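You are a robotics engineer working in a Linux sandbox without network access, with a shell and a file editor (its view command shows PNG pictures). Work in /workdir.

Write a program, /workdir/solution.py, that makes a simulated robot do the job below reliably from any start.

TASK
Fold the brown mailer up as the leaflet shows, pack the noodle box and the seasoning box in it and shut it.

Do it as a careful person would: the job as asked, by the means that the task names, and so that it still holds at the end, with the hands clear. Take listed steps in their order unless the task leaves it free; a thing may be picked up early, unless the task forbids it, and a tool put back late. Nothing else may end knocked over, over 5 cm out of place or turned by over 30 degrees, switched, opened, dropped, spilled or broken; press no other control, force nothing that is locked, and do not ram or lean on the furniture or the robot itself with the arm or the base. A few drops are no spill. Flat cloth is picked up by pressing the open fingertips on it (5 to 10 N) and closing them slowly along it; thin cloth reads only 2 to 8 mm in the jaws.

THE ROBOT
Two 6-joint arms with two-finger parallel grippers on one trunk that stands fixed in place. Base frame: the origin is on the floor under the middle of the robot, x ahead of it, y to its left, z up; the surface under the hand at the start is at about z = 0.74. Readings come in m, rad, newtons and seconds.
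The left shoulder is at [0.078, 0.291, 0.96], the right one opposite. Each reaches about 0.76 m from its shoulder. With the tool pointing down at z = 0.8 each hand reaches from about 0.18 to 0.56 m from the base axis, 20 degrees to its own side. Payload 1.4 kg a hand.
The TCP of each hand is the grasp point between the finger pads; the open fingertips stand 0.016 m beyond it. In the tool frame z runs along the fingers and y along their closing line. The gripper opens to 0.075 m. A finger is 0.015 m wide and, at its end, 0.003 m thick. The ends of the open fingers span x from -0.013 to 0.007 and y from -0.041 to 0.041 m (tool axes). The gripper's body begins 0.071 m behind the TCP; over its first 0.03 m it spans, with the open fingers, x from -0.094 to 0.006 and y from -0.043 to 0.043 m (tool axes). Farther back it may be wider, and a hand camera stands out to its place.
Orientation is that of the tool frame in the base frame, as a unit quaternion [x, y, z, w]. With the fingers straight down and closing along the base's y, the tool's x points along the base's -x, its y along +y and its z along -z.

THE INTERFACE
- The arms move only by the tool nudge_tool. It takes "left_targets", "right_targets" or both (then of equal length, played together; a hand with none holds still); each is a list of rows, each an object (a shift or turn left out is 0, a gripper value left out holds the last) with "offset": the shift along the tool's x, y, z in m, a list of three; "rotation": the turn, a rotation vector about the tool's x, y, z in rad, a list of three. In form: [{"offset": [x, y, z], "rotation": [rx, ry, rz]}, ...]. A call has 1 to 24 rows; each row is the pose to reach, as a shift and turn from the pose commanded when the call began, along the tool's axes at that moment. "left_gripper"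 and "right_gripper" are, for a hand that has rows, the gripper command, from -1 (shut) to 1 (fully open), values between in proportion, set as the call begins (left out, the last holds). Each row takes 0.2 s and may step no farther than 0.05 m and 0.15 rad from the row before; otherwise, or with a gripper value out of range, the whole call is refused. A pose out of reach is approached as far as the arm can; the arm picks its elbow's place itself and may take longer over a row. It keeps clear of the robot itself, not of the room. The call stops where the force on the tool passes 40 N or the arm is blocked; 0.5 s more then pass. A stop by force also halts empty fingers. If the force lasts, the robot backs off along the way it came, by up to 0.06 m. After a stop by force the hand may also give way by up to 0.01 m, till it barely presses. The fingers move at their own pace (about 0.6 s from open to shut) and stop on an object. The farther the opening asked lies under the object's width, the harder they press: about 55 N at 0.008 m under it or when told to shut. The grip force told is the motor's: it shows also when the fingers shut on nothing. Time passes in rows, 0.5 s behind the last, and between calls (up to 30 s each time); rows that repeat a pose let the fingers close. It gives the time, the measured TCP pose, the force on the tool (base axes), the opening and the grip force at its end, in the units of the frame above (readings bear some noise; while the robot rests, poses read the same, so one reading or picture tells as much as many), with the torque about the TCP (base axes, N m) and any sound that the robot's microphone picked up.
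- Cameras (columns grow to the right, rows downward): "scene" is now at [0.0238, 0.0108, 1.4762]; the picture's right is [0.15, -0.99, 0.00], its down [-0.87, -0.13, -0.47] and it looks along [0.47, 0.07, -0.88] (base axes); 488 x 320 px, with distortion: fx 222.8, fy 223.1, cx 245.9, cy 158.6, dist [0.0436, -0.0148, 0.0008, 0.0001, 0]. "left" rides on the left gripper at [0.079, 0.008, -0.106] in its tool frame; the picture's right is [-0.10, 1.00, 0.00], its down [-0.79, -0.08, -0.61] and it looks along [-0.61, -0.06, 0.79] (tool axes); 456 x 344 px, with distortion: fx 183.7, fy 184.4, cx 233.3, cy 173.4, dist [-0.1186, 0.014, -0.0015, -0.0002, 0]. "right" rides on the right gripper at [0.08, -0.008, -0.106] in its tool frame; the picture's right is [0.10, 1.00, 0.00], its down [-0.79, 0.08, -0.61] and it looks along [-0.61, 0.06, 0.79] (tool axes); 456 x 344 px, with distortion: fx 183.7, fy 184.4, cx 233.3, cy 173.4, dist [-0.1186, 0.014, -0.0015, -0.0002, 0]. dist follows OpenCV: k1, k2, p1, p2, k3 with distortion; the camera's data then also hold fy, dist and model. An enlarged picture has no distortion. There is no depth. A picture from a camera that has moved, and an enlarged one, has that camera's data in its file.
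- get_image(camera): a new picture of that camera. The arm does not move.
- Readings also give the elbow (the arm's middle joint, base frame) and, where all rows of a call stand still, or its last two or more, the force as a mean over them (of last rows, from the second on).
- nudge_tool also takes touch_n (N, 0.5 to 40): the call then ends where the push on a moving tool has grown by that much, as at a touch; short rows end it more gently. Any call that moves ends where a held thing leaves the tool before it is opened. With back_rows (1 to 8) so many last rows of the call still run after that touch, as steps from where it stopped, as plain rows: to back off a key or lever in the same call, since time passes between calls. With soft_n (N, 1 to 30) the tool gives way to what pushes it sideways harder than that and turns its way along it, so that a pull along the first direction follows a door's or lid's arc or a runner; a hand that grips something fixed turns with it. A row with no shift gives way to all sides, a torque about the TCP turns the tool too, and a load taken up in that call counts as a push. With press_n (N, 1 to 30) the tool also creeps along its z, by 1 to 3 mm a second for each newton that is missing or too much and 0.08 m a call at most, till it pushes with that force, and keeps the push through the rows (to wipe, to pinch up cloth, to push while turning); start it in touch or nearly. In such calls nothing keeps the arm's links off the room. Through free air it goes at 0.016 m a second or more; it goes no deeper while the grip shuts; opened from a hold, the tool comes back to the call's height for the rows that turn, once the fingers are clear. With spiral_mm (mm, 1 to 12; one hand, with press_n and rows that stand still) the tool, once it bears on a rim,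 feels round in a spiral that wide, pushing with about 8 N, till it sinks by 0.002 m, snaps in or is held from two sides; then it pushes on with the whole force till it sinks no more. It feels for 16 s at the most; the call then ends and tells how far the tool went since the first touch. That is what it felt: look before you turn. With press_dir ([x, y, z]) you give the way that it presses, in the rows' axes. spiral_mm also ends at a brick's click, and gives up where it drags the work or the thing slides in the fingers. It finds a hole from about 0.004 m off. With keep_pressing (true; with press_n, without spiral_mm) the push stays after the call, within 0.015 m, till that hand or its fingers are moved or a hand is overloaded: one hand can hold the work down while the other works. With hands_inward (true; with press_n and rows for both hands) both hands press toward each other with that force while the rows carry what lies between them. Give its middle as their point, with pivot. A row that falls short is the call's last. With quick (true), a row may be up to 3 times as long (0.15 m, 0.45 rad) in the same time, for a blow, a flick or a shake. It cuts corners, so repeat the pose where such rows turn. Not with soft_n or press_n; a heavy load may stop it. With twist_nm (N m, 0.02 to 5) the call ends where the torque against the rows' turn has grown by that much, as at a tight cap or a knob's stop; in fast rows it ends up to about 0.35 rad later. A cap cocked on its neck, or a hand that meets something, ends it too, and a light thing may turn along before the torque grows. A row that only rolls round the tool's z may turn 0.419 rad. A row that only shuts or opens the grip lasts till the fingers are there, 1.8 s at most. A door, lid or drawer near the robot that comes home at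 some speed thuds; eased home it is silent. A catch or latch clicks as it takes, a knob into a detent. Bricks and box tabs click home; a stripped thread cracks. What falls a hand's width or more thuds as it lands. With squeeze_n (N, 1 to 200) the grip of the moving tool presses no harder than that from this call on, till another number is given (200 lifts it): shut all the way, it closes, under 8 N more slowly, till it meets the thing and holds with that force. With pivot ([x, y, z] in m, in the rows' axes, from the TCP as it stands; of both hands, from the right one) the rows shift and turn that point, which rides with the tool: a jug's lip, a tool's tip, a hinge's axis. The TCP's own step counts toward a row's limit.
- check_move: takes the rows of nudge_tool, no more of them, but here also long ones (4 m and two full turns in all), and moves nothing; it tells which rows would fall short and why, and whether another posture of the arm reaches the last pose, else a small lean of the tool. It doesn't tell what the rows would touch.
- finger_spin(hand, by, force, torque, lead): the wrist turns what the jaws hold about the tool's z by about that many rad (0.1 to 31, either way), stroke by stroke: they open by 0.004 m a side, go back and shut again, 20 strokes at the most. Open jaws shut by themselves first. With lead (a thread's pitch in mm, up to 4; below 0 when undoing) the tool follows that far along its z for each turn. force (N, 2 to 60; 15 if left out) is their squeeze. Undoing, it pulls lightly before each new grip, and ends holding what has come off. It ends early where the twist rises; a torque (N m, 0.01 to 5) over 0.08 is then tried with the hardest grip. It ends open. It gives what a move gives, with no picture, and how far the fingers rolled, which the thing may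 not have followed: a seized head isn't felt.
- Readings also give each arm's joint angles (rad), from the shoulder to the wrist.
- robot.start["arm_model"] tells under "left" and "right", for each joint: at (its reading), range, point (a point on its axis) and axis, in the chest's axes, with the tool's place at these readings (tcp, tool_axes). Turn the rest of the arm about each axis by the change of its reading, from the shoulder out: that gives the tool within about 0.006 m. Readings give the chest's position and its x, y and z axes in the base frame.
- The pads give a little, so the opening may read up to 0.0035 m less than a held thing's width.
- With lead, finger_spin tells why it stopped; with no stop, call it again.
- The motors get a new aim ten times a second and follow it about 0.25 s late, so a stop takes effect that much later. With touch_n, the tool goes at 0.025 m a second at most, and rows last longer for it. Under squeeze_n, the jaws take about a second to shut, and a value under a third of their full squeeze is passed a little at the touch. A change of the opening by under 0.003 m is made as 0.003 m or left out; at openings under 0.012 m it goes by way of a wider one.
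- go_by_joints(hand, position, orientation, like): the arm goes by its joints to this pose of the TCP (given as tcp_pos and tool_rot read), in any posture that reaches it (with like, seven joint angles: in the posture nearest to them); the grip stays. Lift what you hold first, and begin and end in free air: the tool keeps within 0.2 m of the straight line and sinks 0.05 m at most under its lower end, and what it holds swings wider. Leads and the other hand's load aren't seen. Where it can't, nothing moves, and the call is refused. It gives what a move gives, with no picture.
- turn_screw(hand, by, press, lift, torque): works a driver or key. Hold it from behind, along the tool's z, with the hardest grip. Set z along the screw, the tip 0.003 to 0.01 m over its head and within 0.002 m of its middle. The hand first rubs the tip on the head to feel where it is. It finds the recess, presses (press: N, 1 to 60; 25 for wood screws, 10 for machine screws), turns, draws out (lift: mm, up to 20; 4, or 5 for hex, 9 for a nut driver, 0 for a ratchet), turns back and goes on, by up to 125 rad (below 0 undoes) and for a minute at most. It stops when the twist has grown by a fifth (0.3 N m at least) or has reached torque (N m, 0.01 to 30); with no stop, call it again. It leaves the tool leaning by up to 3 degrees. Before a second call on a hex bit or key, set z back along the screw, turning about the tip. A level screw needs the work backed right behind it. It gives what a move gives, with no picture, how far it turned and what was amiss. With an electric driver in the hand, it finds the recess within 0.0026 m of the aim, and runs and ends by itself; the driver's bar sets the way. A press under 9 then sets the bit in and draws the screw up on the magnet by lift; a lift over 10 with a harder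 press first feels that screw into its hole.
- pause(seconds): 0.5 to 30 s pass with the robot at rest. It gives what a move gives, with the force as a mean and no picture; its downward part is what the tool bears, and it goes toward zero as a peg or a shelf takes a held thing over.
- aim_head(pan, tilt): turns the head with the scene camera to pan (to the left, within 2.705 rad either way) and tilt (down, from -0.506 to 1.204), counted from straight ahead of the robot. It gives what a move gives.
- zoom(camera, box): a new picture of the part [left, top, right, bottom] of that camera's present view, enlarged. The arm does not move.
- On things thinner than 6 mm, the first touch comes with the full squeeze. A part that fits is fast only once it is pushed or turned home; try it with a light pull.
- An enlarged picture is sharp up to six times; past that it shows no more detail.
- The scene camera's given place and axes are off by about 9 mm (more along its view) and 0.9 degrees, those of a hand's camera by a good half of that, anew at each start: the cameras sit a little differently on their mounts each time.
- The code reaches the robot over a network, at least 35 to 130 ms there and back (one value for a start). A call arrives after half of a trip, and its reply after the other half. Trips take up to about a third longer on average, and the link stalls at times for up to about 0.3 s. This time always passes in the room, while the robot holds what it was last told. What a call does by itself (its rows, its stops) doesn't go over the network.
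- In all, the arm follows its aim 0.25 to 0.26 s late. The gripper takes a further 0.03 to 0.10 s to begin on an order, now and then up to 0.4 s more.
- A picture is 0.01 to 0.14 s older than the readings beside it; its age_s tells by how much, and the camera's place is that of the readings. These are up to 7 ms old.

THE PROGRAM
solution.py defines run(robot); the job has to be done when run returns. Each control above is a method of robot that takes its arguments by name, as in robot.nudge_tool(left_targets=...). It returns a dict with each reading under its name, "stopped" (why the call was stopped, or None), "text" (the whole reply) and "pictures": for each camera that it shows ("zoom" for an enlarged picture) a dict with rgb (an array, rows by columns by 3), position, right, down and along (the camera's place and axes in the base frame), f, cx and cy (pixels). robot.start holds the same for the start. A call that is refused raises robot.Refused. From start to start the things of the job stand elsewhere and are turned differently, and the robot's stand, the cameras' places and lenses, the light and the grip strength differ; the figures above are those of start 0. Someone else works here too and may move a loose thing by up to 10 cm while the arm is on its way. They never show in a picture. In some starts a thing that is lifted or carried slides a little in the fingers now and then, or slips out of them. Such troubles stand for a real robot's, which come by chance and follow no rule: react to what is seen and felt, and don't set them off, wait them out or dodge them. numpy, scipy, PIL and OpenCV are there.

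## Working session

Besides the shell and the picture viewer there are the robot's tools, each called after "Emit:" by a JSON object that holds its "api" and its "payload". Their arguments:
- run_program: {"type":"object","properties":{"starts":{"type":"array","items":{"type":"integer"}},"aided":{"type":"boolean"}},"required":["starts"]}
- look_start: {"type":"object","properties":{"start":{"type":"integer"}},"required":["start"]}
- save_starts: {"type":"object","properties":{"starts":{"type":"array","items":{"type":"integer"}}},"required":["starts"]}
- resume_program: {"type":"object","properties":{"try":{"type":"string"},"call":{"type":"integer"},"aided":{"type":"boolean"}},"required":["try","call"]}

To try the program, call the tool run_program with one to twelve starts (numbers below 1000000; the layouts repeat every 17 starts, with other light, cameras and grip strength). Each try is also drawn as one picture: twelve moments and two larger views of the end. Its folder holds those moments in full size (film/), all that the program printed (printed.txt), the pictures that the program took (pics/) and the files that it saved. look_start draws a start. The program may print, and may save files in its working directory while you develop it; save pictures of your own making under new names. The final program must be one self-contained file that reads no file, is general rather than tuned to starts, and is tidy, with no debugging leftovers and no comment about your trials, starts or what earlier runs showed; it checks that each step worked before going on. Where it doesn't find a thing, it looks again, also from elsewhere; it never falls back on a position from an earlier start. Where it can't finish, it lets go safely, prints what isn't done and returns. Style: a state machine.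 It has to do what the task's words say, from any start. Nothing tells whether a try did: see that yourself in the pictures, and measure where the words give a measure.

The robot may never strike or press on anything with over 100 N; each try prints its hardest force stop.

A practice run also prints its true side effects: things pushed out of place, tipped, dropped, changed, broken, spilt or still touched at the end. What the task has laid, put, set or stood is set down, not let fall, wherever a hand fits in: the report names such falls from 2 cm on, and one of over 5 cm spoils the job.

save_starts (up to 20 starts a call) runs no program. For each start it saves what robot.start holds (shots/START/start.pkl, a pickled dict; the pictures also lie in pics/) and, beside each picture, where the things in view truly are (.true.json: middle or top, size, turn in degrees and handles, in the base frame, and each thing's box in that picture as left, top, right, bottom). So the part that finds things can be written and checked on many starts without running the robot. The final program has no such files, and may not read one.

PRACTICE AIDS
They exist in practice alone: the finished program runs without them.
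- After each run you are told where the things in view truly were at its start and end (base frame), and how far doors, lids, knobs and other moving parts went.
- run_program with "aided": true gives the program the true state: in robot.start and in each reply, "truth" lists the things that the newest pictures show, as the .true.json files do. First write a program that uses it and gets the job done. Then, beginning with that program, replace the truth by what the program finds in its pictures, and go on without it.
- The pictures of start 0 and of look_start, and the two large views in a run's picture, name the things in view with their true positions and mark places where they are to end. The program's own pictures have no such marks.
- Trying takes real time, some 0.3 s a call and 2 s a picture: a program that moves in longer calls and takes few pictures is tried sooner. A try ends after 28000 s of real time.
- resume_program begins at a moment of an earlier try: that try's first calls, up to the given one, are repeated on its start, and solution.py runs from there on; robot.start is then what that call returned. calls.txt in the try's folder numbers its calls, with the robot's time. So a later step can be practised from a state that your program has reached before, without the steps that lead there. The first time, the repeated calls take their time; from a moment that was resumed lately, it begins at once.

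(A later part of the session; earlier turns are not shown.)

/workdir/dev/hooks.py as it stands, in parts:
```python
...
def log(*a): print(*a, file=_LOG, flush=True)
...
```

Emit:
{"api": "run_program", "payload": {"starts": [102,103,106,108,109,110,111,112,114,115,117,118], "aided": true}}

```text
start 102: the program ran to its end; ended at 1727 s after 827 calls; force stops 0; side effects: none; picture: runs/059_start102/film.png
truly, at the start (base frame, m): brown mailer middle [0.408, -0.043, 0.741], turned -27.0 degrees; noodle box middle [0.5, 0.472, 0.751], turned 47.0 degrees; brown mailer inside top [0.41, -0.039, 0.743], turned -27.0 degrees; seasoning box middle [0.326, -0.277, 0.749], turned 115.0 degrees; brown mailer left lid wing middle [0.393, 0.168, 0.741], turned to 0.0 degrees (shut 90.0, open 0.0); brown mailer right front ear middle [0.475, -0.178, 0.741], turned to -0.0 degrees (shut 90.0, open 0.0); brown mailer front wall middle [0.367, -0.123, 0.741], turned to 0.0 degrees (shut 90.0, open 0.0)
truly, at the end (base frame, m): noodle box middle [0.395, 0.013, 0.754], turned -89.0 degrees
truly, parts that move: brown mailer left lid wing turns from 90 (shut) to 0 (open) degrees: 0 at the start, -0.1 to 157.5 on the way, 93.8 at the end; brown mailer right front ear turns from 90 (shut) to 0 (open) degrees: -0 at the start, -47 to 159 on the way, 89.5 at the end; brown mailer front wall turns from 90 (shut) to 0 (open) degrees: 0 at the start, 0 to 151.6 on the way, 90.8 at the end; brown mailer left back ear turns from 90 (shut) to 0 (open) degrees: 0 at the start, -29.7 to 150.8 on the way, 89.5 at the end; brown mailer left outer wall turns from 90 (shut) to 0 (open) degrees: -0 at the start, -0 to 90.5 on the way, 89.6 at the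 end; brown mailer left wall top turns from 90 (shut) to 0 (open) degrees: -0 at the start, -0.1 to 99.5 on the way, 88.1 at the end; brown mailer back wall turns from 90 (shut) to 0 (open) degrees: -0 at the start, -0.1 to 147.4 on the way, 91.2 at the end; brown mailer left inner wall turns from 90 (shut) to 0 (open) degrees: -0 at the start, -0 to 109.6 on the way, 91.3 at the end

start 103: the program ran to its end; ended at 20 s after 40 calls; force stops 0; side effects: none; picture: runs/059_start103/film.png
truly, at the start (base frame, m): brown mailer middle [0.476, -0.102, 0.741], turned -154.0 degrees; noodle box middle [0.371, 0.34, 0.751], turned 82.0 degrees; brown mailer inside top [0.478, -0.106, 0.743], turned -154.0 degrees; seasoning box middle [0.447, -0.473, 0.749], turned -58.0 degrees; brown mailer right inner wall middle [0.297, -0.19, 0.741], turned to 0.0 degrees (shut 90.0, open 0.0); brown mailer right wall top middle [0.328, -0.175, 0.741], turned to -0.0 degrees (shut 90.0, open 0.0); brown mailer right outer wall middle [0.359, -0.16, 0.741], turned to -0.0 degrees (shut 90.0, open 0.0); brown mailer right back ear middle [0.407, -0.236, 0.741], turned to 0.0 degrees (shut 90.0, open 0.0); brown mailer right lid wing middle [0.456, -0.313, 0.741], turned to 0.0 degrees (shut 90.0, open 0.0); brown mailer right front ear middle [0.328, -0.076, 0.741], turned to -0.0 degrees (shut 90.0, open 0.0); brown mailer back wall middle [0.516, -0.184, 0.741], turned to -0.0 degrees (shut 90.0, open 0.0); brown mailer lid middle [0.555, -0.263, 0.741], turned to -0.0 degrees (shut 90.0, open 0.0); brown mailer front wall middle [0.436, -0.022, 0.741], turned to 0.0 degrees (shut 90.0, open 0.0); brown mailer tuck flap middle [0.593, -0.34, 0.741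], turned to -0.0 degrees (shut 90.0, open 0.0); brown mailer left back ear middle [0.624, -0.129, 0.741], turned to 0.0 degrees (shut 90.0, open 0.0); brown mailer left outer wall middle [0.593, -0.045, 0.741], turned to -0.0 degrees (shut 90.0, open 0.0)
truly, at the end (base frame, m): brown mailer middle [0.476, -0.102, 0.741], turned -154.0 degrees; noodle box middle [0.371, 0.34, 0.751], turned 82.0 degrees; brown mailer inside top [0.478, -0.106, 0.743], turned -154.0 degrees; seasoning box middle [0.447, -0.473, 0.749], turned -58.0 degrees
truly, parts that move: brown mailer right inner wall turns from 90 (shut) to 0 (open) degrees: 0 at the start, 0 to 0 on the way, 0 at the end; brown mailer right wall top turns from 90 (shut) to 0 (open) degrees: -0 at the start, -0 to -0 on the way, -0 at the end; brown mailer right outer wall turns from 90 (shut) to 0 (open) degrees: -0 at the start, -0 to -0 on the way, -0 at the end; brown mailer right back ear turns from 90 (shut) to 0 (open) degrees: 0 at the start, 0 to 0 on the way, 0 at the end; brown mailer right lid wing turns from 90 (shut) to 0 (open) degrees: 0 at the start, 0 to 0 on the way, 0 at the end; brown mailer right front ear turns from 90 (shut) to 0 (open) degrees: -0 at the start, -0 to -0 on the way, -0 at the end; brown mailer back wall turns from 90 (shut) to 0 (open) degrees: -0 at the start, -0 to -0 on the way, -0 at the end; brown mailer lid turns from 90 (shut) to 0 (open) degrees: -0 at the start, -0 to -0 on the way, -0 at the end

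start 106: the program ran to its end; ended at 776 s after 385 calls; force stops 0; side effects: none; picture: runs/059_start106/film.png
truly, at the start (base frame, m): brown mailer middle [0.534, 0.195, 0.741], turned 151.0 degrees; noodle box middle [0.497, 0.489, 0.751], turned -53.0 degrees; brown mailer inside top [0.532, 0.192, 0.743], turned 151.0 degrees; seasoning box middle [0.611, -0.274, 0.749], turned -111.0 degrees; brown mailer right inner wall middle [0.359, 0.291, 0.741], turned to -0.0 degrees (shut 90.0, open 0.0); brown mailer right wall top middle [0.389, 0.275, 0.741], turned to -0.0 degrees (shut 90.0, open 0.0); brown mailer right front ear middle [0.47, 0.332, 0.741], turned to -0.0 degrees (shut 90.0, open 0.0); brown mailer right outer wall middle [0.42, 0.258, 0.741], turned to -0.0 degrees (shut 90.0, open 0.0); brown mailer tuck flap middle [0.406, -0.037, 0.741], turned to -0.0 degrees (shut 90.0, open 0.0); brown mailer right back ear middle [0.384, 0.176, 0.741], turned to 0.0 degrees (shut 90.0, open 0.0)
truly, at the end (base frame, m): brown mailer middle [0.348, 0.029, 0.742], turned -87.0 degrees; noodle box middle [0.497, 0.489, 0.751], turned -53.0 degrees; brown mailer inside top [0.352, 0.03, 0.743], turned -87.0 degrees; seasoning box middle [0.517, -0.489, 0.749], turned -120.0 degrees
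truly, parts that move: brown mailer right inner wall turns from 90 (shut) to 0 (open) degrees: -0 at the start, -0 to 0.1 on the way, -0 at the end; brown mailer right wall top turns from 90 (shut) to 0 (open) degrees: -0 at the start, -0 to 0.2 on the way, 0.1 at the end; brown mailer right front ear turns from 90 (shut) to 0 (open) degrees: -0 at the start, -26.8 to 0.3 on the way, -12.3 at the end; brown mailer right outer wall turns from 90 (shut) to 0 (open) degrees: -0 at the start, -1.6 to 4.4 on the way, -0 at the end; brown mailer tuck flap turns from 90 (shut) to 0 (open) degrees: -0 at the start, -0 to 53.9 on the way, 21.3 at the end; brown mailer right back ear turns from 90 (shut) to 0 (open) degrees: 0 at the start, -58.7 to 0 on the way, -27.5 at the end; brown mailer back wall turns from 90 (shut) to 0 (open) degrees: -0 at the start, -0.1 to 149.1 on the way, 75.8 at the end; brown mailer front wall turns from 90 (shut) to 0 (open) degrees: 0 at the start, 0 to 145.8 on the way, 87.1 at the end

start 108: the program ran to its end; ended at 1324 s after 639 calls; force stops 0; side effects: none; picture: runs/059_start108/film.png
truly, at the start (base frame, m): brown mailer middle [0.458, 0.033, 0.741], turned -34.0 degrees; noodle box middle [0.338, 0.306, 0.751], turned 43.0 degrees; brown mailer inside top [0.46, 0.037, 0.743], turned -34.0 degrees; seasoning box middle [0.396, -0.371, 0.749], turned 133.0 degrees; brown mailer left back ear middle [0.407, 0.175, 0.741], turned to 0.0 degrees (shut 90.0, open 0.0); brown mailer left wall top middle [0.321, 0.126, 0.741], turned to 0.0 degrees (shut 90.0, open 0.0); brown mailer left inner wall middle [0.293, 0.145, 0.741], turned to 0.0 degrees (shut 90.0, open 0.0); brown mailer left outer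 wall middle [0.35, 0.106, 0.741], turned to -0.0 degrees (shut 90.0, open 0.0); brown mailer left lid wing middle [0.467, 0.244, 0.741], turned to 0.0 degrees (shut 90.0, open 0.0); brown mailer left front ear middle [0.307, 0.027, 0.741], turned to -0.0 degrees (shut 90.0, open 0.0); brown mailer back wall middle [0.508, 0.109, 0.741], turned to -0.0 degrees (shut 90.0, open 0.0); brown mailer front wall middle [0.407, -0.041, 0.741], turned to 0.0 degrees (shut 90.0, open 0.0); brown mailer lid middle [0.558, 0.182, 0.741], turned to -0.0 degrees (shut 90.0, open 0.0); brown mailer right front ear middle [0.508, -0.108, 0.741], turned to -0.0 degrees (shut 90.0, open 0.0); brown mailer tuck flap middle [0.606, 0.253, 0.741], turned to -0.0 degrees (shut 90.0, open 0.0); brown mailer right back ear middle [0.608, 0.04, 0.741], turned to 0.0 degrees (shut 90.0, open 0.0)
truly, at the end (base frame, m): brown mailer middle [0.372, -0.005, 0.741], turned -90.0 degrees; noodle box middle [0.382, -0.005, 0.754], turned -91.0 degrees
truly, parts that move: brown mailer left back ear turns from 90 (shut) to 0 (open) degrees: 0 at the start, -30.8 to 151.3 on the way, 89.5 at the end; brown mailer left wall top turns from 90 (shut) to 0 (open) degrees: 0 at the start, -0.1 to 99.3 on the way, 88 at the end; brown mailer left inner wall turns from 90 (shut) to 0 (open) degrees: 0 at the start, 0 to 110.7 on the way, 91.3 at the end; brown mailer left outer wall turns from 90 (shut) to 0 (open) degrees: -0 at the start, -0 to 90.5 on the way, 89.6 at the end; brown mailer left lid wing turns from 90 (shut) to 0 (open) degrees: 0 at the start, -0.1 to 156.6 on the way, 93.1 at the end; brown mailer left front ear turns from 90 (shut) to 0 (open) degrees: -0 at the start, -58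 to 160.7 on the way, 89.5 at the end; brown mailer back wall turns from 90 (shut) to 0 (open) degrees: -0 at the start, -0.1 to 147.6 on the way, 91.1 at the end; brown mailer front wall turns from 90 (shut) to 0 (open) degrees: 0 at the start, 0 to 154.8 on the way, 89.3 at the end

start 109: the program ran to its end; ended at 1386 s after 660 calls; force stops 0; side effects: none; picture: runs/059_start109/film.png
truly, at the start (base frame, m): brown mailer middle [0.431, 0.215, 0.741], turned -57.0 degrees; noodle box middle [0.519, 0.543, 0.751], turned 24.0 degrees; brown mailer inside top [0.435, 0.218, 0.743], turned -57.0 degrees; seasoning box middle [0.443, -0.121, 0.749], turned -124.0 degrees; brown mailer right front ear middle [0.423, 0.065, 0.741], turned to -0.0 degrees (shut 90.0, open 0.0); brown mailer front wall middle [0.356, 0.166, 0.741], turned to 0.0 degrees (shut 90.0, open 0.0); brown mailer left inner wall middle [0.323, 0.382, 0.741], turned to 0.0 degrees (shut 90.0, open 0.0); brown mailer right outer wall middle [0.502, 0.106, 0.741], turned to -0.0 degrees (shut 90.0, open 0.0); brown mailer left front ear middle [0.291, 0.268, 0.741], turned to -0.0 degrees (shut 90.0, open 0.0); brown mailer right wall top middle [0.521, 0.077, 0.741], turned to 0.0 degrees (shut 90.0, open 0.0); brown mailer right inner wall middle [0.54, 0.049, 0.741], turned to 0.0 degrees (shut 90.0, open 0.0); brown mailer left wall top middle [0.341, 0.354, 0.741], turned to 0.0 degrees (shut 90.0, open 0.0); brown mailer left outer wall middle [0.36, 0.324, 0.741], turned to -0.0 degrees (shut 90.0, open 0.0); brown mailer left back ear middle [0.44, 0.366, 0.741], turned to 0.0 degrees (shut 90.0, open 0.0); brown mailer right back ear middle [0.572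, 0.163, 0.741], turned to 0.0 degrees (shut 90.0, open 0.0); brown mailer back wall middle [0.507, 0.265, 0.741], turned to -0.0 degrees (shut 90.0, open 0.0)
truly, at the end (base frame, m): brown mailer middle [0.381, -0.001, 0.741], turned -89.0 degrees; noodle box middle [0.391, -0.001, 0.754], turned -89.0 degrees
truly, parts that move: brown mailer right front ear turns from 90 (shut) to 0 (open) degrees: -0 at the start, -62.3 to 161.3 on the way, 89.5 at the end; brown mailer front wall turns from 90 (shut) to 0 (open) degrees: 0 at the start, 0 to 156.1 on the way, 89.4 at the end; brown mailer left inner wall turns from 90 (shut) to 0 (open) degrees: 0 at the start, -0.1 to 109.2 on the way, 90.2 at the end; brown mailer right outer wall turns from 90 (shut) to 0 (open) degrees: -0 at the start, -0 to 90.6 on the way, 89.6 at the end; brown mailer left front ear turns from 90 (shut) to 0 (open) degrees: -0 at the start, -62.3 to 160.5 on the way, 89.5 at the end; brown mailer right wall top turns from 90 (shut) to 0 (open) degrees: 0 at the start, -0.1 to 99.1 on the way, 89.3 at the end; brown mailer right inner wall turns from 90 (shut) to 0 (open) degrees: 0 at the start, -0.1 to 109.6 on the way, 90 at the end; brown mailer left wall top turns from 90 (shut) to 0 (open) degrees: 0 at the start, -0.2 to 99.4 on the way, 89.2 at the end

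start 110: the program ran to its end; ended at 125 s after 87 calls; force stops 0; side effects: none; picture: runs/059_start110/film.png
truly, at the start (base frame, m): brown mailer middle [0.464, -0.025, 0.741], turned 179.0 degrees; noodle box middle [0.548, 0.339, 0.751], turned -83.0 degrees; brown mailer inside top [0.464, -0.029, 0.743], turned 179.0 degrees; seasoning box middle [0.694, -0.353, 0.749], turned 65.0 degrees; brown mailer right front ear middle [0.345, 0.067, 0.741], turned to -0.0 degrees (shut 90.0, open 0.0); brown mailer right wall top middle [0.299, -0.021, 0.741], turned to -0.0 degrees (shut 90.0, open 0.0); brown mailer right inner wall middle [0.265, -0.021, 0.741], turned to -0.0 degrees (shut 90.0, open 0.0); brown mailer right outer wall middle [0.334, -0.022, 0.741], turned to -0.0 degrees (shut 90.0, open 0.0); brown mailer front wall middle [0.466, 0.065, 0.741], turned to 0.0 degrees (shut 90.0, open 0.0); brown mailer tuck flap middle [0.458, -0.29, 0.741], turned to -0.0 degrees (shut 90.0, open 0.0); brown mailer right back ear middle [0.341, -0.111, 0.741], turned to 0.0 degrees (shut 90.0, open 0.0); brown mailer right lid wing middle [0.35, -0.203, 0.741], turned to 0.0 degrees (shut 90.0, open 0.0); brown mailer left front ear middle [0.587, 0.061, 0.741], turned to -0.0 degrees (shut 90.0, open 0.0); brown mailer back wall middle [0.462, -0.116, 0.741], turned to -0.0 degrees (shut 90.0, open 0.0); brown mailer lid middle [0.46, -0.204, 0.741], turned to -0.0 degrees (shut 90.0, open 0.0); brown mailer left outer wall middle [0.594, -0.028, 0.741], turned to -0.0 degrees (shut 90.0, open 0.0)
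truly, at the end (base frame, m): brown mailer middle [0.464, -0.025, 0.741], turned 179.0 degrees; noodle box middle [0.463, 0.471, 0.751], turned -1.0 degrees; brown mailer inside top [0.464, -0.029, 0.743], turned 179.0 degrees; seasoning box middle [0.51, -0.467, 0.749], turned 59.0 degrees
truly, parts that move: brown mailer right front ear turns from 90 (shut) to 0 (open) degrees: -0 at the start, -0 to -0 on the way, -0 at the end; brown mailer right wall top turns from 90 (shut) to 0 (open) degrees: -0 at the start, -0 to -0 on the way, -0 at the end; brown mailer right inner wall turns from 90 (shut) to 0 (open) degrees: -0 at the start, -0 to -0 on the way, -0 at the end; brown mailer right outer wall turns from 90 (shut) to 0 (open) degrees: -0 at the start, -0 to -0 on the way, -0 at the end; brown mailer front wall turns from 90 (shut) to 0 (open) degrees: 0 at the start, 0 to 0 on the way, 0 at the end; brown mailer tuck flap turns from 90 (shut) to 0 (open) degrees: -0 at the start, -0 to -0 on the way, -0 at the end; brown mailer right back ear turns from 90 (shut) to 0 (open) degrees: 0 at the start, 0 to 0 on the way, 0 at the end; brown mailer right lid wing turns from 90 (shut) to 0 (open) degrees: 0 at the start, 0 to 0 on the way, 0 at the end

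start 111: the program ran to its end; ended at 971 s after 468 calls; force stops 2, the hardest at 43 N; side effects: none; picture: runs/059_start111/film.png
truly, at the start (base frame, m): brown mailer middle [0.46, 0.088, 0.741], turned -150.0 degrees; noodle box middle [0.475, 0.331, 0.751], turned -151.0 degrees; brown mailer inside top [0.462, 0.084, 0.743], turned -150.0 degrees; seasoning box middle [0.428, -0.321, 0.749], turned -12.0 degrees; brown mailer front wall middle [0.415, 0.166, 0.741], turned to 0.0 degrees (shut 90.0, open 0.0); brown mailer right front ear middle [0.31, 0.105, 0.741], turned to -0.0 degrees (shut 90.0, open 0.0); brown mailer right back ear middle [0.399, -0.05, 0.741], turned to 0.0 degrees (shut 90.0, open 0.0); brown mailer right inner wall middle [0.287, -0.012, 0.741], turned to -0.0 degrees (shut 90.0, open 0.0); brown mailer right wall top middle [0.317, 0.006, 0.741], turned to -0.0 degrees (shut 90.0, open 0.0); brown mailer right outer wall middle [0.347, 0.023, 0.741], turned to -0.0 degrees (shut 90.0, open 0.0); brown mailer right lid wing middle [0.454, -0.123, 0.741], turned to 0.0 degrees (shut 90.0, open 0.0); brown mailer left front ear middle [0.52, 0.226, 0.741], turned to -0.0 degrees (shut 90.0, open 0.0); brown mailer back wall middle [0.505, 0.009, 0.741], turned to -0.0 degrees (shut 90.0, open 0.0); brown mailer left outer wall middle [0.572, 0.153, 0.741], turned to -0.0 degrees (shut 90.0, open 0.0); brown mailer lid middle [0.549, -0.068, 0.741], turned to -0.0 degrees (shut 90.0, open 0.0); brown mailer left wall top middle [0.603, 0.17, 0.741], turned to 0.0 degrees (shut 90.0, open 0.0)
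truly, at the end (base frame, m): brown mailer middle [0.408, 0.015, 0.741], turned -83.0 degrees; noodle box middle [0.475, 0.467, 0.751], turned -180.0 degrees; brown mailer inside top [0.412, 0.015, 0.743], turned -83.0 degrees; seasoning box middle [0.414, -0.451, 0.749], turned -1.0 degrees
truly, parts that move: brown mailer front wall turns from 90 (shut) to 0 (open) degrees: 0 at the start, 0 to 153.9 on the way, 90 at the end; brown mailer right front ear turns from 90 (shut) to 0 (open) degrees: -0 at the start, -55.2 to 159.9 on the way, 95.7 at the end; brown mailer right back ear turns from 90 (shut) to 0 (open) degrees: 0 at the start, -34.9 to 153.9 on the way, 85.2 at the end; brown mailer right inner wall turns from 90 (shut) to 0 (open) degrees: -0 at the start, -0.1 to 98.3 on the way, 49.7 at the end; brown mailer right wall top turns from 90 (shut) to 0 (open) degrees: -0 at the start, -0.1 to 68 on the way, 31.9 at the end; brown mailer right outer wall turns from 90 (shut) to 0 (open) degrees: -0 at the start, -0.1 to 91.9 on the way, 52.5 at the end; brown mailer right lid wing turns from 90 (shut) to 0 (open) degrees: 0 at the start, 0 to 1.3 on the way, 1 at the end; brown mailer left front ear turns from 90 (shut) to 0 (open) degrees: -0 at the start, -55.2 to 158 on the way, 94.1 at the end

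start 112: the program ran to its end; ended at 907 s after 462 calls; force stops 2, the hardest at 40 N; side effects: none; picture: runs/059_start112/film.png
truly, at the start (base frame, m): brown mailer middle [0.329, 0.057, 0.741], turned -79.0 degrees; noodle box middle [0.385, 0.446, 0.751], turned 109.0 degrees; brown mailer inside top [0.333, 0.058, 0.743], turned -79.0 degrees; seasoning box middle [0.288, -0.23, 0.749], turned 1.0 degrees; brown mailer right front ear middle [0.266, -0.079, 0.741], turned to -0.0 degrees (shut 90.0, open 0.0); brown mailer right outer wall middle [0.355, -0.07, 0.741], turned to -0.0 degrees (shut 90.0, open 0.0); brown mailer front wall middle [0.241, 0.039, 0.741], turned to 0.0 degrees (shut 90.0, open 0.0); brown mailer right wall top middle [0.362, -0.104, 0.741], turned to 0.0 degrees (shut 90.0, open 0.0); brown mailer right inner wall middle [0.369, -0.138, 0.741], turned to 0.0 degrees (shut 90.0, open 0.0); brown mailer right back ear middle [0.441, -0.044, 0.741], turned to 0.0 degrees (shut 90.0, open 0.0); brown mailer back wall middle [0.418, 0.075, 0.741], turned to -0.0 degrees (shut 90.0, open 0.0); brown mailer left front ear middle [0.218, 0.158, 0.741], turned to -0.0 degrees (shut 90.0, open 0.0); brown mailer left outer wall middle [0.303, 0.184, 0.741], turned to -0.0 degrees (shut 90.0, open 0.0); brown mailer right lid wing middle [0.528, -0.015, 0.741], turned to 0.0 degrees (shut 90.0, open 0.0); brown mailer left wall top middle [0.296, 0.219, 0.741], turned to 0.0 degrees (shut 90.0, open 0.0); brown mailer left inner wall middle [0.289, 0.252, 0.741], turned to 0.0 degrees (shut 90.0, open 0.0)
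truly, at the end (base frame, m): brown mailer middle [0.384, 0.002, 0.741], turned -83.0 degrees; noodle box middle [0.392, 0.473, 0.751], turned 179.0 degrees; brown mailer inside top [0.387, 0.002, 0.743], turned -83.0 degrees; seasoning box middle [0.301, -0.444, 0.749], turned 0.0 degrees
truly, parts that move: brown mailer right front ear turns from 90 (shut) to 0 (open) degrees: -0 at the start, -64.8 to 160.8 on the way, 89.9 at the end; brown mailer right outer wall turns from 90 (shut) to 0 (open) degrees: -0 at the start, -0.1 to 91.1 on the way, 52.1 at the end; brown mailer front wall turns from 90 (shut) to 0 (open) degrees: 0 at the start, 0 to 156.9 on the way, 89.4 at the end; brown mailer right wall top turns from 90 (shut) to 0 (open) degrees: 0 at the start, 0 to 59.2 on the way, 32.1 at the end; brown mailer right inner wall turns from 90 (shut) to 0 (open) degrees: 0 at the start, -0.1 to 123.6 on the way, 72.9 at the end; brown mailer right back ear turns from 90 (shut) to 0 (open) degrees: 0 at the start, -35.4 to 154.6 on the way, 89.1 at the end; brown mailer back wall turns from 90 (shut) to 0 (open) degrees: -0 at the start, -0.1 to 148.7 on the way, 80.8 at the end; brown mailer left front ear turns from 90 (shut) to 0 (open) degrees: -0 at the start, -64.8 to 160.8 on the way, 96 at the end

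start 114: the program ran to its end; ended at 23 s after 40 calls; force stops 0; side effects: none; picture: runs/059_start114/film.png
truly, at the start (base frame, m): brown mailer middle [0.476, 0.233, 0.741], turned -131.0 degrees; noodle box middle [0.433, 0.597, 0.751], turned 112.0 degrees; brown mailer inside top [0.479, 0.23, 0.743], turned -131.0 degrees; seasoning box middle [0.683, -0.126, 0.749], turned -28.0 degrees; brown mailer right inner wall middle [0.344, 0.083, 0.741], turned to 0.0 degrees (shut 90.0, open 0.0); brown mailer right wall top middle [0.367, 0.109, 0.741], turned to -0.0 degrees (shut 90.0, open 0.0); brown mailer right outer wall middle [0.39, 0.135, 0.741], turned to -0.0 degrees (shut 90.0, open 0.0); brown mailer right front ear middle [0.329, 0.2, 0.741], turned to -0.0 degrees (shut 90.0, open 0.0); brown mailer right back ear middle [0.462, 0.083, 0.741], turned to 0.0 degrees (shut 90.0, open 0.0); brown mailer right lid wing middle [0.538, 0.031, 0.741], turned to 0.0 degrees (shut 90.0, open 0.0); brown mailer front wall middle [0.408, 0.292, 0.741], turned to 0.0 degrees (shut 90.0, open 0.0); brown mailer back wall middle [0.544, 0.173, 0.741], turned to -0.0 degrees (shut 90.0, open 0.0); brown mailer lid middle [0.61, 0.114, 0.741], turned to -0.0 degrees (shut 90.0, open 0.0); brown mailer left front ear middle [0.489, 0.382, 0.741], turned to -0.0 degrees (shut 90.0, open 0.0)
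truly, at the end (base frame, m): brown mailer middle [0.476, 0.233, 0.741], turned -131.0 degrees; noodle box middle [0.433, 0.597, 0.751], turned 112.0 degrees; brown mailer inside top [0.479, 0.23, 0.743], turned -131.0 degrees; seasoning box middle [0.683, -0.126, 0.749], turned -28.0 degrees; brown mailer left front ear middle [0.489, 0.382, 0.741], turned to -0.0 degrees (shut 90.0, open 0.0); brown mailer front wall middle [0.408, 0.292, 0.741], turned to 0.0 degrees (shut 90.0, open 0.0)
truly, parts that move: brown mailer right inner wall turns from 90 (shut) to 0 (open) degrees: 0 at the start, 0 to 0 on the way, 0 at the end; brown mailer right wall top turns from 90 (shut) to 0 (open) degrees: -0 at the start, -0 to -0 on the way, -0 at the end; brown mailer right outer wall turns from 90 (shut) to 0 (open) degrees: -0 at the start, -0 to -0 on the way, -0 at the end; brown mailer right front ear turns from 90 (shut) to 0 (open) degrees: -0 at the start, -0 to -0 on the way, -0 at the end; brown mailer right back ear turns from 90 (shut) to 0 (open) degrees: 0 at the start, 0 to 0 on the way, 0 at the end; brown mailer right lid wing turns from 90 (shut) to 0 (open) degrees: 0 at the start, 0 to 0 on the way, 0 at the end; brown mailer front wall turns from 90 (shut) to 0 (open) degrees: 0 at the start, 0 to 0 on the way, 0 at the end; brown mailer back wall turns from 90 (shut) to 0 (open) degrees: -0 at the start, -0 to -0 on the way, -0 at the end

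start 115: the program ran to its end; ended at 1621 s after 783 calls; force stops 1, the hardest at 40 N; side effects: none; picture: runs/059_start115/film.png
truly, at the start (base frame, m): brown mailer middle [0.423, -0.048, 0.741], turned -27.0 degrees; noodle box middle [0.401, 0.299, 0.751], turned -46.0 degrees; brown mailer inside top [0.425, -0.044, 0.743], turned -27.0 degrees; seasoning box middle [0.477, -0.292, 0.749], turned 136.0 degrees; brown mailer left front ear middle [0.274, -0.071, 0.741], turned to -0.0 degrees (shut 90.0, open 0.0); brown mailer left back ear middle [0.357, 0.087, 0.741], turned to 0.0 degrees (shut 90.0, open 0.0); brown mailer front wall middle [0.381, -0.128, 0.741], turned to 0.0 degrees (shut 90.0, open 0.0); brown mailer left lid wing middle [0.408, 0.163, 0.741], turned to 0.0 degrees (shut 90.0, open 0.0); brown mailer left wall top middle [0.277, 0.028, 0.741], turned to -0.0 degrees (shut 90.0, open 0.0); brown mailer left inner wall middle [0.246, 0.044, 0.741], turned to 0.0 degrees (shut 90.0, open 0.0); brown mailer left outer wall middle [0.308, 0.012, 0.741], turned to -0.0 degrees (shut 90.0, open 0.0); brown mailer back wall middle [0.465, 0.033, 0.741], turned to -0.0 degrees (shut 90.0, open 0.0); brown mailer right front ear middle [0.489, -0.183, 0.741], turned to -0.0 degrees (shut 90.0, open 0.0); brown mailer lid middle [0.506, 0.111, 0.741], turned to -0.0 degrees (shut 90.0, open 0.0); brown mailer right outer wall middle [0.538, -0.108, 0.741], turned to -0.0 degrees (shut 90.0, open 0.0); brown mailer tuck flap middle [0.545, 0.187, 0.741], turned to -0.0 degrees (shut 90.0, open 0.0)
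truly, at the end (base frame, m): noodle box middle [0.394, 0.007, 0.754], turned -93.0 degrees
truly, parts that move: brown mailer left front ear turns from 90 (shut) to 0 (open) degrees: -0 at the start, -69.8 to 159.5 on the way, 89.5 at the end; brown mailer left back ear turns from 90 (shut) to 0 (open) degrees: 0 at the start, -28.4 to 151.6 on the way, 89.5 at the end; brown mailer front wall turns from 90 (shut) to 0 (open) degrees: 0 at the start, 0 to 158.4 on the way, 90.8 at the end; brown mailer left lid wing turns from 90 (shut) to 0 (open) degrees: 0 at the start, -0.1 to 155 on the way, 92.2 at the end; brown mailer left wall top turns from 90 (shut) to 0 (open) degrees: -0 at the start, -0.1 to 99.4 on the way, 88.8 at the end; brown mailer left inner wall turns from 90 (shut) to 0 (open) degrees: 0 at the start, -0.1 to 111 on the way, 90.6 at the end; brown mailer left outer wall turns from 90 (shut) to 0 (open) degrees: -0 at the start, -0 to 90.5 on the way, 89.6 at the end; brown mailer back wall turns from 90 (shut) to 0 (open) degrees: -0 at the start, -0.2 to 147.1 on the way, 91.1 at the end

start 117: the program ran to its end; ended at 21 s after 40 calls; force stops 0; side effects: none; picture: runs/059_start117/film.png
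truly, at the start (base frame, m): brown mailer middle [0.419, 0.039, 0.741], turned -131.0 degrees; noodle box middle [0.43, 0.383, 0.751], turned 126.0 degrees; brown mailer inside top [0.422, 0.036, 0.743], turned -131.0 degrees; seasoning box middle [0.374, -0.356, 0.749], turned 142.0 degrees; brown mailer left front ear middle [0.43, 0.189, 0.741], turned to -0.0 degrees (shut 90.0, open 0.0); brown mailer front wall middle [0.351, 0.098, 0.741], turned to 0.0 degrees (shut 90.0, open 0.0); brown mailer left outer wall middle [0.504, 0.138, 0.741], turned to -0.0 degrees (shut 90.0, open 0.0); brown mailer left wall top middle [0.526, 0.164, 0.741], turned to 0.0 degrees (shut 90.0, open 0.0); brown mailer right inner wall middle [0.289, -0.112, 0.741], turned to 0.0 degrees (shut 90.0, open 0.0); brown mailer right wall top middle [0.311, -0.086, 0.741], turned to 0.0 degrees (shut 90.0, open 0.0); brown mailer right front ear middle [0.272, 0.005, 0.741], turned to -0.0 degrees (shut 90.0, open 0.0); brown mailer right outer wall middle [0.334, -0.059, 0.741], turned to -0.0 degrees (shut 90.0, open 0.0); brown mailer left inner wall middle [0.549, 0.19, 0.741], turned to 0.0 degrees (shut 90.0, open 0.0); brown mailer right back ear middle [0.407, -0.111, 0.741], turned to 0.0 degrees (shut 90.0, open 0.0); brown mailer left back ear middle [0.566, 0.073, 0.741], turned to 0.0 degrees (shut 90.0, open 0.0); brown mailer back wall middle [0.488, -0.02, 0.741], turned to -0.0 degrees (shut 90.0, open 0.0)
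truly, at the end (base frame, m): brown mailer middle [0.419, 0.039, 0.741], turned -131.0 degrees; noodle box middle [0.43, 0.383, 0.751], turned 126.0 degrees; brown mailer inside top [0.422, 0.036, 0.743], turned -131.0 degrees; seasoning box middle [0.374, -0.356, 0.749], turned 142.0 degrees
truly, parts that move: brown mailer left front ear turns from 90 (shut) to 0 (open) degrees: -0 at the start, -0 to -0 on the way, -0 at the end; brown mailer front wall turns from 90 (shut) to 0 (open) degrees: 0 at the start, 0 to 0 on the way, 0 at the end; brown mailer left outer wall turns from 90 (shut) to 0 (open) degrees: -0 at the start, -0 to -0 on the way, -0 at the end; brown mailer left wall top turns from 90 (shut) to 0 (open) degrees: 0 at the start, 0 to 0 on the way, 0 at the end; brown mailer right inner wall turns from 90 (shut) to 0 (open) degrees: 0 at the start, 0 to 0 on the way, 0 at the end; brown mailer right wall top turns from 90 (shut) to 0 (open) degrees: 0 at the start, 0 to 0 on the way, 0 at the end; brown mailer right front ear turns from 90 (shut) to 0 (open) degrees: -0 at the start, -0 to -0 on the way, -0 at the end; brown mailer right outer wall turns from 90 (shut) to 0 (open) degrees: -0 at the start, -0 to -0 on the way, -0 at the end

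start 118: the program ran to its end; ended at 657 s after 325 calls; force stops 0; side effects: none; picture: runs/059_start118/film.png
truly, at the start (base frame, m): brown mailer middle [0.438, -0.155, 0.741], turned 30.0 degrees; noodle box middle [0.441, 0.278, 0.751], turned 29.0 degrees; brown mailer inside top [0.436, -0.152, 0.743], turned 30.0 degrees; seasoning box middle [0.449, -0.402, 0.749], turned -143.0 degrees; brown mailer left wall top middle [0.295, -0.238, 0.741], turned to -0.0 degrees (shut 90.0, open 0.0); brown mailer left outer wall middle [0.325, -0.22, 0.741], turned to -0.0 degrees (shut 90.0, open 0.0); brown mailer left inner wall middle [0.265, -0.255, 0.741], turned to -0.0 degrees (shut 90.0, open 0.0); brown mailer left front ear middle [0.378, -0.293, 0.741], turned to -0.0 degrees (shut 90.0, open 0.0); brown mailer left back ear middle [0.288, -0.139, 0.741], turned to 0.0 degrees (shut 90.0, open 0.0); brown mailer front wall middle [0.483, -0.233, 0.741], turned to 0.0 degrees (shut 90.0, open 0.0); brown mailer back wall middle [0.392, -0.077, 0.741], turned to -0.0 degrees (shut 90.0, open 0.0); brown mailer left lid wing middle [0.252, -0.055, 0.741], turned to 0.0 degrees (shut 90.0, open 0.0); brown mailer lid middle [0.348, 0.0, 0.741], turned to -0.0 degrees (shut 90.0, open 0.0); brown mailer right outer wall middle [0.55, -0.09, 0.741], turned to -0.0 degrees (shut 90.0, open 0.0); brown mailer right front ear middle [0.587, -0.172, 0.741], turned to -0.0 degrees (shut 90.0, open 0.0); brown mailer right back ear middle [0.498, -0.017, 0.741], turned to 0.0 degrees (shut 90.0, open 0.0)
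truly, at the end (base frame, m): brown mailer middle [0.376, -0.002, 0.741], turned -91.0 degrees; noodle box middle [0.46, 0.465, 0.751], turned 1.0 degrees; brown mailer inside top [0.38, -0.002, 0.743], turned -91.0 degrees; seasoning box middle [0.459, -0.455, 0.749], turned -179.0 degrees
truly, parts that move: brown mailer left wall top turns from 90 (shut) to 0 (open) degrees: -0 at the start, -0.1 to -0 on the way, 0 at the end; brown mailer left outer wall turns from 90 (shut) to 0 (open) degrees: -0 at the start, -0 to 3.3 on the way, 0.2 at the end; brown mailer left inner wall turns from 90 (shut) to 0 (open) degrees: -0 at the start, -0 to -0 on the way, -0 at the end; brown mailer left front ear turns from 90 (shut) to 0 (open) degrees: -0 at the start, -30 to 0.3 on the way, -14.3 at the end; brown mailer left back ear turns from 90 (shut) to 0 (open) degrees: 0 at the start, -34.4 to 149.8 on the way, 89.4 at the end; brown mailer front wall turns from 90 (shut) to 0 (open) degrees: 0 at the start, 0 to 147.5 on the way, 88.4 at the end; brown mailer back wall turns from 90 (shut) to 0 (open) degrees: -0 at the start, -0.1 to 148.4 on the way, 68.7 at the end; brown mailer left lid wing turns from 90 (shut) to 0 (open) degrees: 0 at the start, 0 to 0.5 on the way, 0.3 at the end
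```

```bash
cd /workdir; cat > dev/ov.sh <<'E'
# ov.sh RUN : troubles and ends of all starts of a run
cd /workdir; for d in runs/$1_start*; do echo "#### ${d##*start}"; grep -E '^(\*\*|   !!|   !F|== end)' $d/log.txt | grep -v 'held thing\|click' | sed -e 's/(the readings.*//' -e "s/^\*\* Trouble in //" -e 's/a move was cut short: //' -e 's/^\(\*\* Not done: [^,]*\),.*/\1/' -e 's/out of reach, approached as far as the arm can: //' | cut -c1-170; done
E
bash dev/ov.sh 059
```

```text
#### 102
   !! #280 left hand row 14 (row 14: the arm would meet the robot's body; short by 0.012 m and 0.157 rad)
'fold the right ears': out of reach
   !! #299 left hand row 13 (row 13: the arm would meet the robot's body; short by 0.003 m and 0.035 rad)
'fold the right ears': out of reach
   !! #419 left hand row 13 (row 13: the arm would meet the robot's body; short by 0.006 m and 0.087 rad)
'fold the right side': out of reach
   !! #444 left hand row 13 (row 13: the arm would meet the robot's body; short by 0.007 m and 0.087 rad)
'fold the right side': out of reach
   !! #610 left hand row 13 (row 13: the arm would meet the robot's body; short by 0.009 m and 0.105 rad)
'fold the right wing': out of reach
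'shut the lid': the lid does not stay shut
'shut the lid': the lid does not stay shut
'shut the lid': the lid does not stay shut
** Not done: shut the lid
== end cpu 102
#### 103
'calibrate the cameras': the mailer does not look as it should
** While letting go: the mailer does not look as it should
** While letting go: the mailer does not look as it should
'calibrate the cameras': the mailer does not look as it should
** While letting go: the mailer does not look as it should
** While letting go: the mailer does not look as it should
'calibrate the cameras': the mailer does not look as it should
** While letting go: the mailer does not look as it should
** While letting go: the mailer does not look as it should
** Not done: calibrate the cameras
== end cpu 8
#### 106
'fold the right ears': the mailer is not to be seen
** While letting go: the mailer is not to be seen
'fold the right ears': the mailer is not to be seen
'fold the right ears': the mailer is not to be seen
** Not done: fold the right ears
== end cpu 46
#### 108
   !! #382 left hand row 13 (row 13: the arm would meet the robot's body; short by 0.004 m and 0.052 rad)
'fold the right side': out of reach
** The mailer is folded, packed and shut.
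== end cpu 84
#### 109
** The mailer is folded, packed and shut.
== end cpu 86
#### 110
'slide the blank': no hand can slide the blank
'slide the blank': no hand can slide the blank
'slide the blank': no hand can slide the blank
** Not done: slide the blank
== end cpu 9
#### 111
   !F #388 right [-10.3, -21.4, 25.0]
   !! #389 stopped in row 3 (right hand): the force on the tool passed its limit at 43 N 
'fold the right side': stopped in row 3 (right hand): the force on the tool passed its limit at 43 N 
'fold the right side': the inner wall does not stay down
   !F #455 right [-13.2, -13.6, 28.3]
   !! #456 stopped in row 2 (right hand): the force on the tool passed its limit at 42 N 
'fold the right side': stopped in row 2 (right hand): the force on the tool passed its limit at 42 N 
** Not done: fold the right side
== end cpu 41
#### 112
   !! #215 stopped in row 2 (left hand): the force on the tool passed its limit at 40 N 
'fold the front wall': stopped in row 2 (left hand): the force on the tool passed its limit at 40 N 
   !F #377 right [-15.6, -14.2, 25.6]
   !! #378 stopped in row 2 (right hand): the force on the tool passed its limit at 40 N 
'fold the right side': stopped in row 2 (right hand): the force on the tool passed its limit at 40 N 
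   !F #406 right [-13.9, -6.5, 29.5]
   !F #407 right [-13.5, -6.0, 28.7]
'fold the right side': the inner wall does not stay down
'fold the right side': the inner wall does not stay down
** Not done: fold the right side
== end cpu 47
#### 114
'calibrate the cameras': the mailer does not look as it should
** While letting go: the mailer does not look as it should
** While letting go: the mailer does not look as it should
'calibrate the cameras': the mailer does not look as it should
** While letting go: the mailer does not look as it should
** While letting go: the mailer does not look as it should
'calibrate the cameras': the mailer does not look as it should
** While letting go: the mailer does not look as it should
** While letting go: the mailer does not look as it should
** Not done: calibrate the cameras
== end cpu 8
#### 115
   !! #251 stopped in row 2 (left hand): the force on the tool passed its limit at 40 N 
'fold the front wall': stopped in row 2 (left hand): the force on the tool passed its limit at 40 N 
'shut the lid': the lid does not stay shut
'shut the lid': the lid does not stay shut
'shut the lid': the lid does not stay shut
** Not done: shut the lid
== end cpu 101
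#### 117
'calibrate the cameras': the mailer does not look as it should
** While letting go: the mailer does not look as it should
** While letting go: the mailer does not look as it should
'calibrate the cameras': the mailer does not look as it should
** While letting go: the mailer does not look as it should
** While letting go: the mailer does not look as it should
'calibrate the cameras': the mailer does not look as it should
** While letting go: the mailer does not look as it should
** While letting go: the mailer does not look as it should
** Not done: calibrate the cameras
== end cpu 8
#### 118
'fold the left ears': a pose lies out of the left arm's reach
'fold the left ears': no hand can turn the mailer
'fold the left ears': no hand can turn the mailer
** Not done: fold the left ears
== end cpu 40
```

```bash
cd /workdir; ls runs/059_start108/film; for s in 108 109; do awk '/checkpoint shut_lid call/{p=1} p' runs/059_start$s/log.txt | sed -e 's/[NS]\[[^]]*\] y[-0-9]* t[0-9]* //g' -e 's/ [LR]w=9[0-9]//g' -e 's/  */ /g' | cut -c1-150 | grep -v 'anchor\|pan,' ; done
```

```text
00_0s.png
01_44s.png
02_77s.png
03_129s.png
04_187s.png
05_284s.png
06_422s.png
07_634s.png
08_741s.png
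09_913s.png
10_1076s.png
11_1324s.png
== checkpoint shut_lid call 575 t 1142 M[376, -7, 741] y-92.0 t0 
 look#576 0.68 n230 off[1. 2.] 0.4 
 look#578 0.93 n269 off[0. 5.] 0.1 Lid=-1/-0 T=22/22
#583 1180s flap 43 lead [-0. 2. -1.] r [ -0.3 28.4 221.3] P[-1. -1. -5.] w0 M[376, -7, 741] y-92.0 t0 Lid=2 T=42
#584 1182s flap 74 lead [-0. 2. -1.] r [ 0.1 5.6 189. ] P[-1. 1. -3.] w0 M[376, -7, 741] y-92.0 t0 Lid=4 T=76
#587 1186s flap 106 lead [ 2. 5. -0.] r [ -1. 4.5 159.4] P[-1. 2. -5.] w0 M[376, -7, 741] y-92.0 t0 Lid=6 T=110
 look#592 0.96 n317 off[1. 4.] 0.2 Lid=1/2 T=64/65
 look#594 0.68 n220 off[1. 2.] 0.4 
#598 1220s block l [-41.9 62.9 1.4] P[ 2. -0. -10.] w0 M[370, -7, 741] y-89.0 t0
 look#599 0.67 n212 off[1. 2.] -0.1 
#607 1234s down lead [1. 1. 4.] r [-39. 40.2 169.6] P[ 1. 0. -0.] w60 M[370, -7, 741] y-89.0 t0 Lid=6 T=106
#609 1238s tuck (14, 110) w37 lead [-1. 2. 3.] r [-39.1 14.8 159.7] P[-0. -1. -2.] w36 M[370, -7, 741] y-89.0 t0 Lid=14 T=106
#612 1241s tuck (30, 113) w37 lead [6. 5. 5.] r [-38.8 -7.9 142.2] P[-1. 2. -4.] w36 M[371, -5, 741] y-90.0 t0 Lid=32 T=102
#613 1243s tuck (50, 115) w37 lead [6. 5. 5.] r [-39.3 -26.7 113.6] P[-1. 3. -1.] w36 M[373, -5, 741] y-90.0 t0 Lid=51 T=104
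#616 1247s tuck (68, 114) w39 lead [1. 3. 1.] r [-42.2 -33.3 85. ] P[ 1. -1. 2.] w40 M[375, -4, 741] y-91.0 t0 Lid=68 T=104
#619 1251s lid 69 r [-38.5 -45.8 86.4] P[ 0. -3. -1.] w43 M[372, -4, 741] y-90.0 t0 Lid=71 T=102
#622 1254s lid 72 r [-37.8 -53.7 86. ] P[-1. -2. -2.] w54 M[372, -4, 741] y-90.0 t0 Lid=72 T=102
#625 1258s lid 80 r [-41.1 -55.3 74.3] P[-0. -1. -1.] w54 M[372, -4, 741] y-90.0 t0 Lid=81 T=98
#626 1259s lid 89 r [-41.1 -57.4 61.7] P[-2. 2. -4.] w54 M[372, -4, 741] y-90.0 t0 Lid=88 T=92
#628 1281s pressed r [-40. -57.6 56.5] P[ 1. -1. -3.] w54 M[372, -4, 741] y-90.0 t0 Lid=91 T=88
#632 1287s let go l [-66.7 85.3 41. ] P[-3. -2. 2.] w0 M[372, -5, 741] y-90.0 t0 Lid=91 T=88
 look#636 0.97 n306 off[1. 2.] 0.3 Lid=84/91 T=91/88
 look#637 0.72 n227 off[1. 3.] 0.4 Lid=84/91
** The mailer is folded, packed and shut.
== end cpu 84
== checkpoint shut_lid call 596 t 1203 M[383, -5, 741] y-92.0 t0 
 look#597 0.69 n234 off[-2. 3.] 0.5 
 look#599 0.95 n251 off[-2. 3.] 0.1 Lid=-1/0 T=22/22
#606 1244s flap 43 lead [ 0. 2. -1.] r [ -1.2 25.8 219.6] P[ 0. -1. -6.] w0 M[383, -5, 741] y-92.0 t0 T=44
#607 1246s flap 74 lead [ 0. 2. -1.] r [ -1.5 4. 188.4] P[-1. 1. -2.] w0 M[383, -5, 741] y-92.0 t0 Lid=4 T=77
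#608 1248s flap 106 lead [ 0. 2. -1.] r [ 0.1 2.2 157.4] P[-1. 3. -3.] w0 M[383, -5, 741] y-92.0 t0 Lid=7 T=110
 look#613 0.94 n293 off[-1. 4.] 0.2 Lid=0/2 T=64/64
 look#615 0.70 n228 off[-2. 3.] 0.5 
#619 1281s block l [-40.1 63.7 3.2] P[ 1. -0. -12.] w0 M[377, -5, 741] y-89.0 t0
 look#620 0.71 n224 off[-2. 4.] 0.0 
#628 1296s down lead [-0. 3. 2.] r [-37.4 39.6 172.4] P[-2. 1. -5.] w60 M[377, -5, 741] y-89.0 t0 Lid=4 T=102
#630 1299s tuck (14, 110) w37 lead [0. 5. 4.] r [-39.2 14.5 159.1] P[-0. -2. -1.] w37 M[375, -4, 741] y-89.0 t0 Lid=13 T=108
#632 1302s tuck (30, 113) w37 lead [3. 6. 6.] r [-39.5 -8.4 141.8] P[-1. 1. -2.] w37 M[376, -3, 741] y-89.0 t0 Lid=30 T=108
#635 1306s tuck (50, 115) w37 lead [2. 6. 1.] r [-40.4 -25.7 113.1] P[-1. -0. 1.] w37 M[381, -1, 741] y-90.0 t0 Lid=51 T=106
#638 1310s tuck (68, 114) w40 lead [-6. 2. -5.] r [-44.3 -33.3 83.4] P[ 1. -4. 0.] w40 M[384, 0, 741] y-90.0 t0 Lid=69 T=102
#641 1314s lid 69 r [-39.5 -48.2 85.7] P[ 0. -1. -0.] w43 M[381, -1, 741] y-89.0 t0 Lid=76 T=100
#643 1317s lid 72 r [-38.9 -53.8 85.1] P[ 2. -3. 5.] w54 M[381, -1, 741] y-89.0 t0 Lid=76 T=100
#645 1319s lid 80 r [-39.1 -55.4 75.1] P[-2. 1. -4.] w54 M[381, -1, 741] y-89.0 t0 Lid=79 T=99
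#647 1321s lid 89 r [-39.1 -55.9 59.7] P[-2. 2. -5.] w54 M[381, -1, 741] y-89.0 t0 Lid=89 T=91
#649 1343s pressed r [-39.3 -54.4 55.4] P[ 1. -1. -3.] w54 M[381, -1, 741] y-89.0 t0 Lid=92 T=88
#653 1350s let go l [-65.4 86.5 43.4] P[-1. -0. 1.] w0 M[381, -1, 741] y-89.0 t0 Lid=92 T=88
 look#657 0.98 n280 off[-2. 1.] -0.1 Lid=84/92 T=92/88
 look#658 0.70 n223 off[-3. 4.] 0.2 Lid=84/92 T=92/88
** The mailer is folded, packed and shut.
== end cpu 86
```

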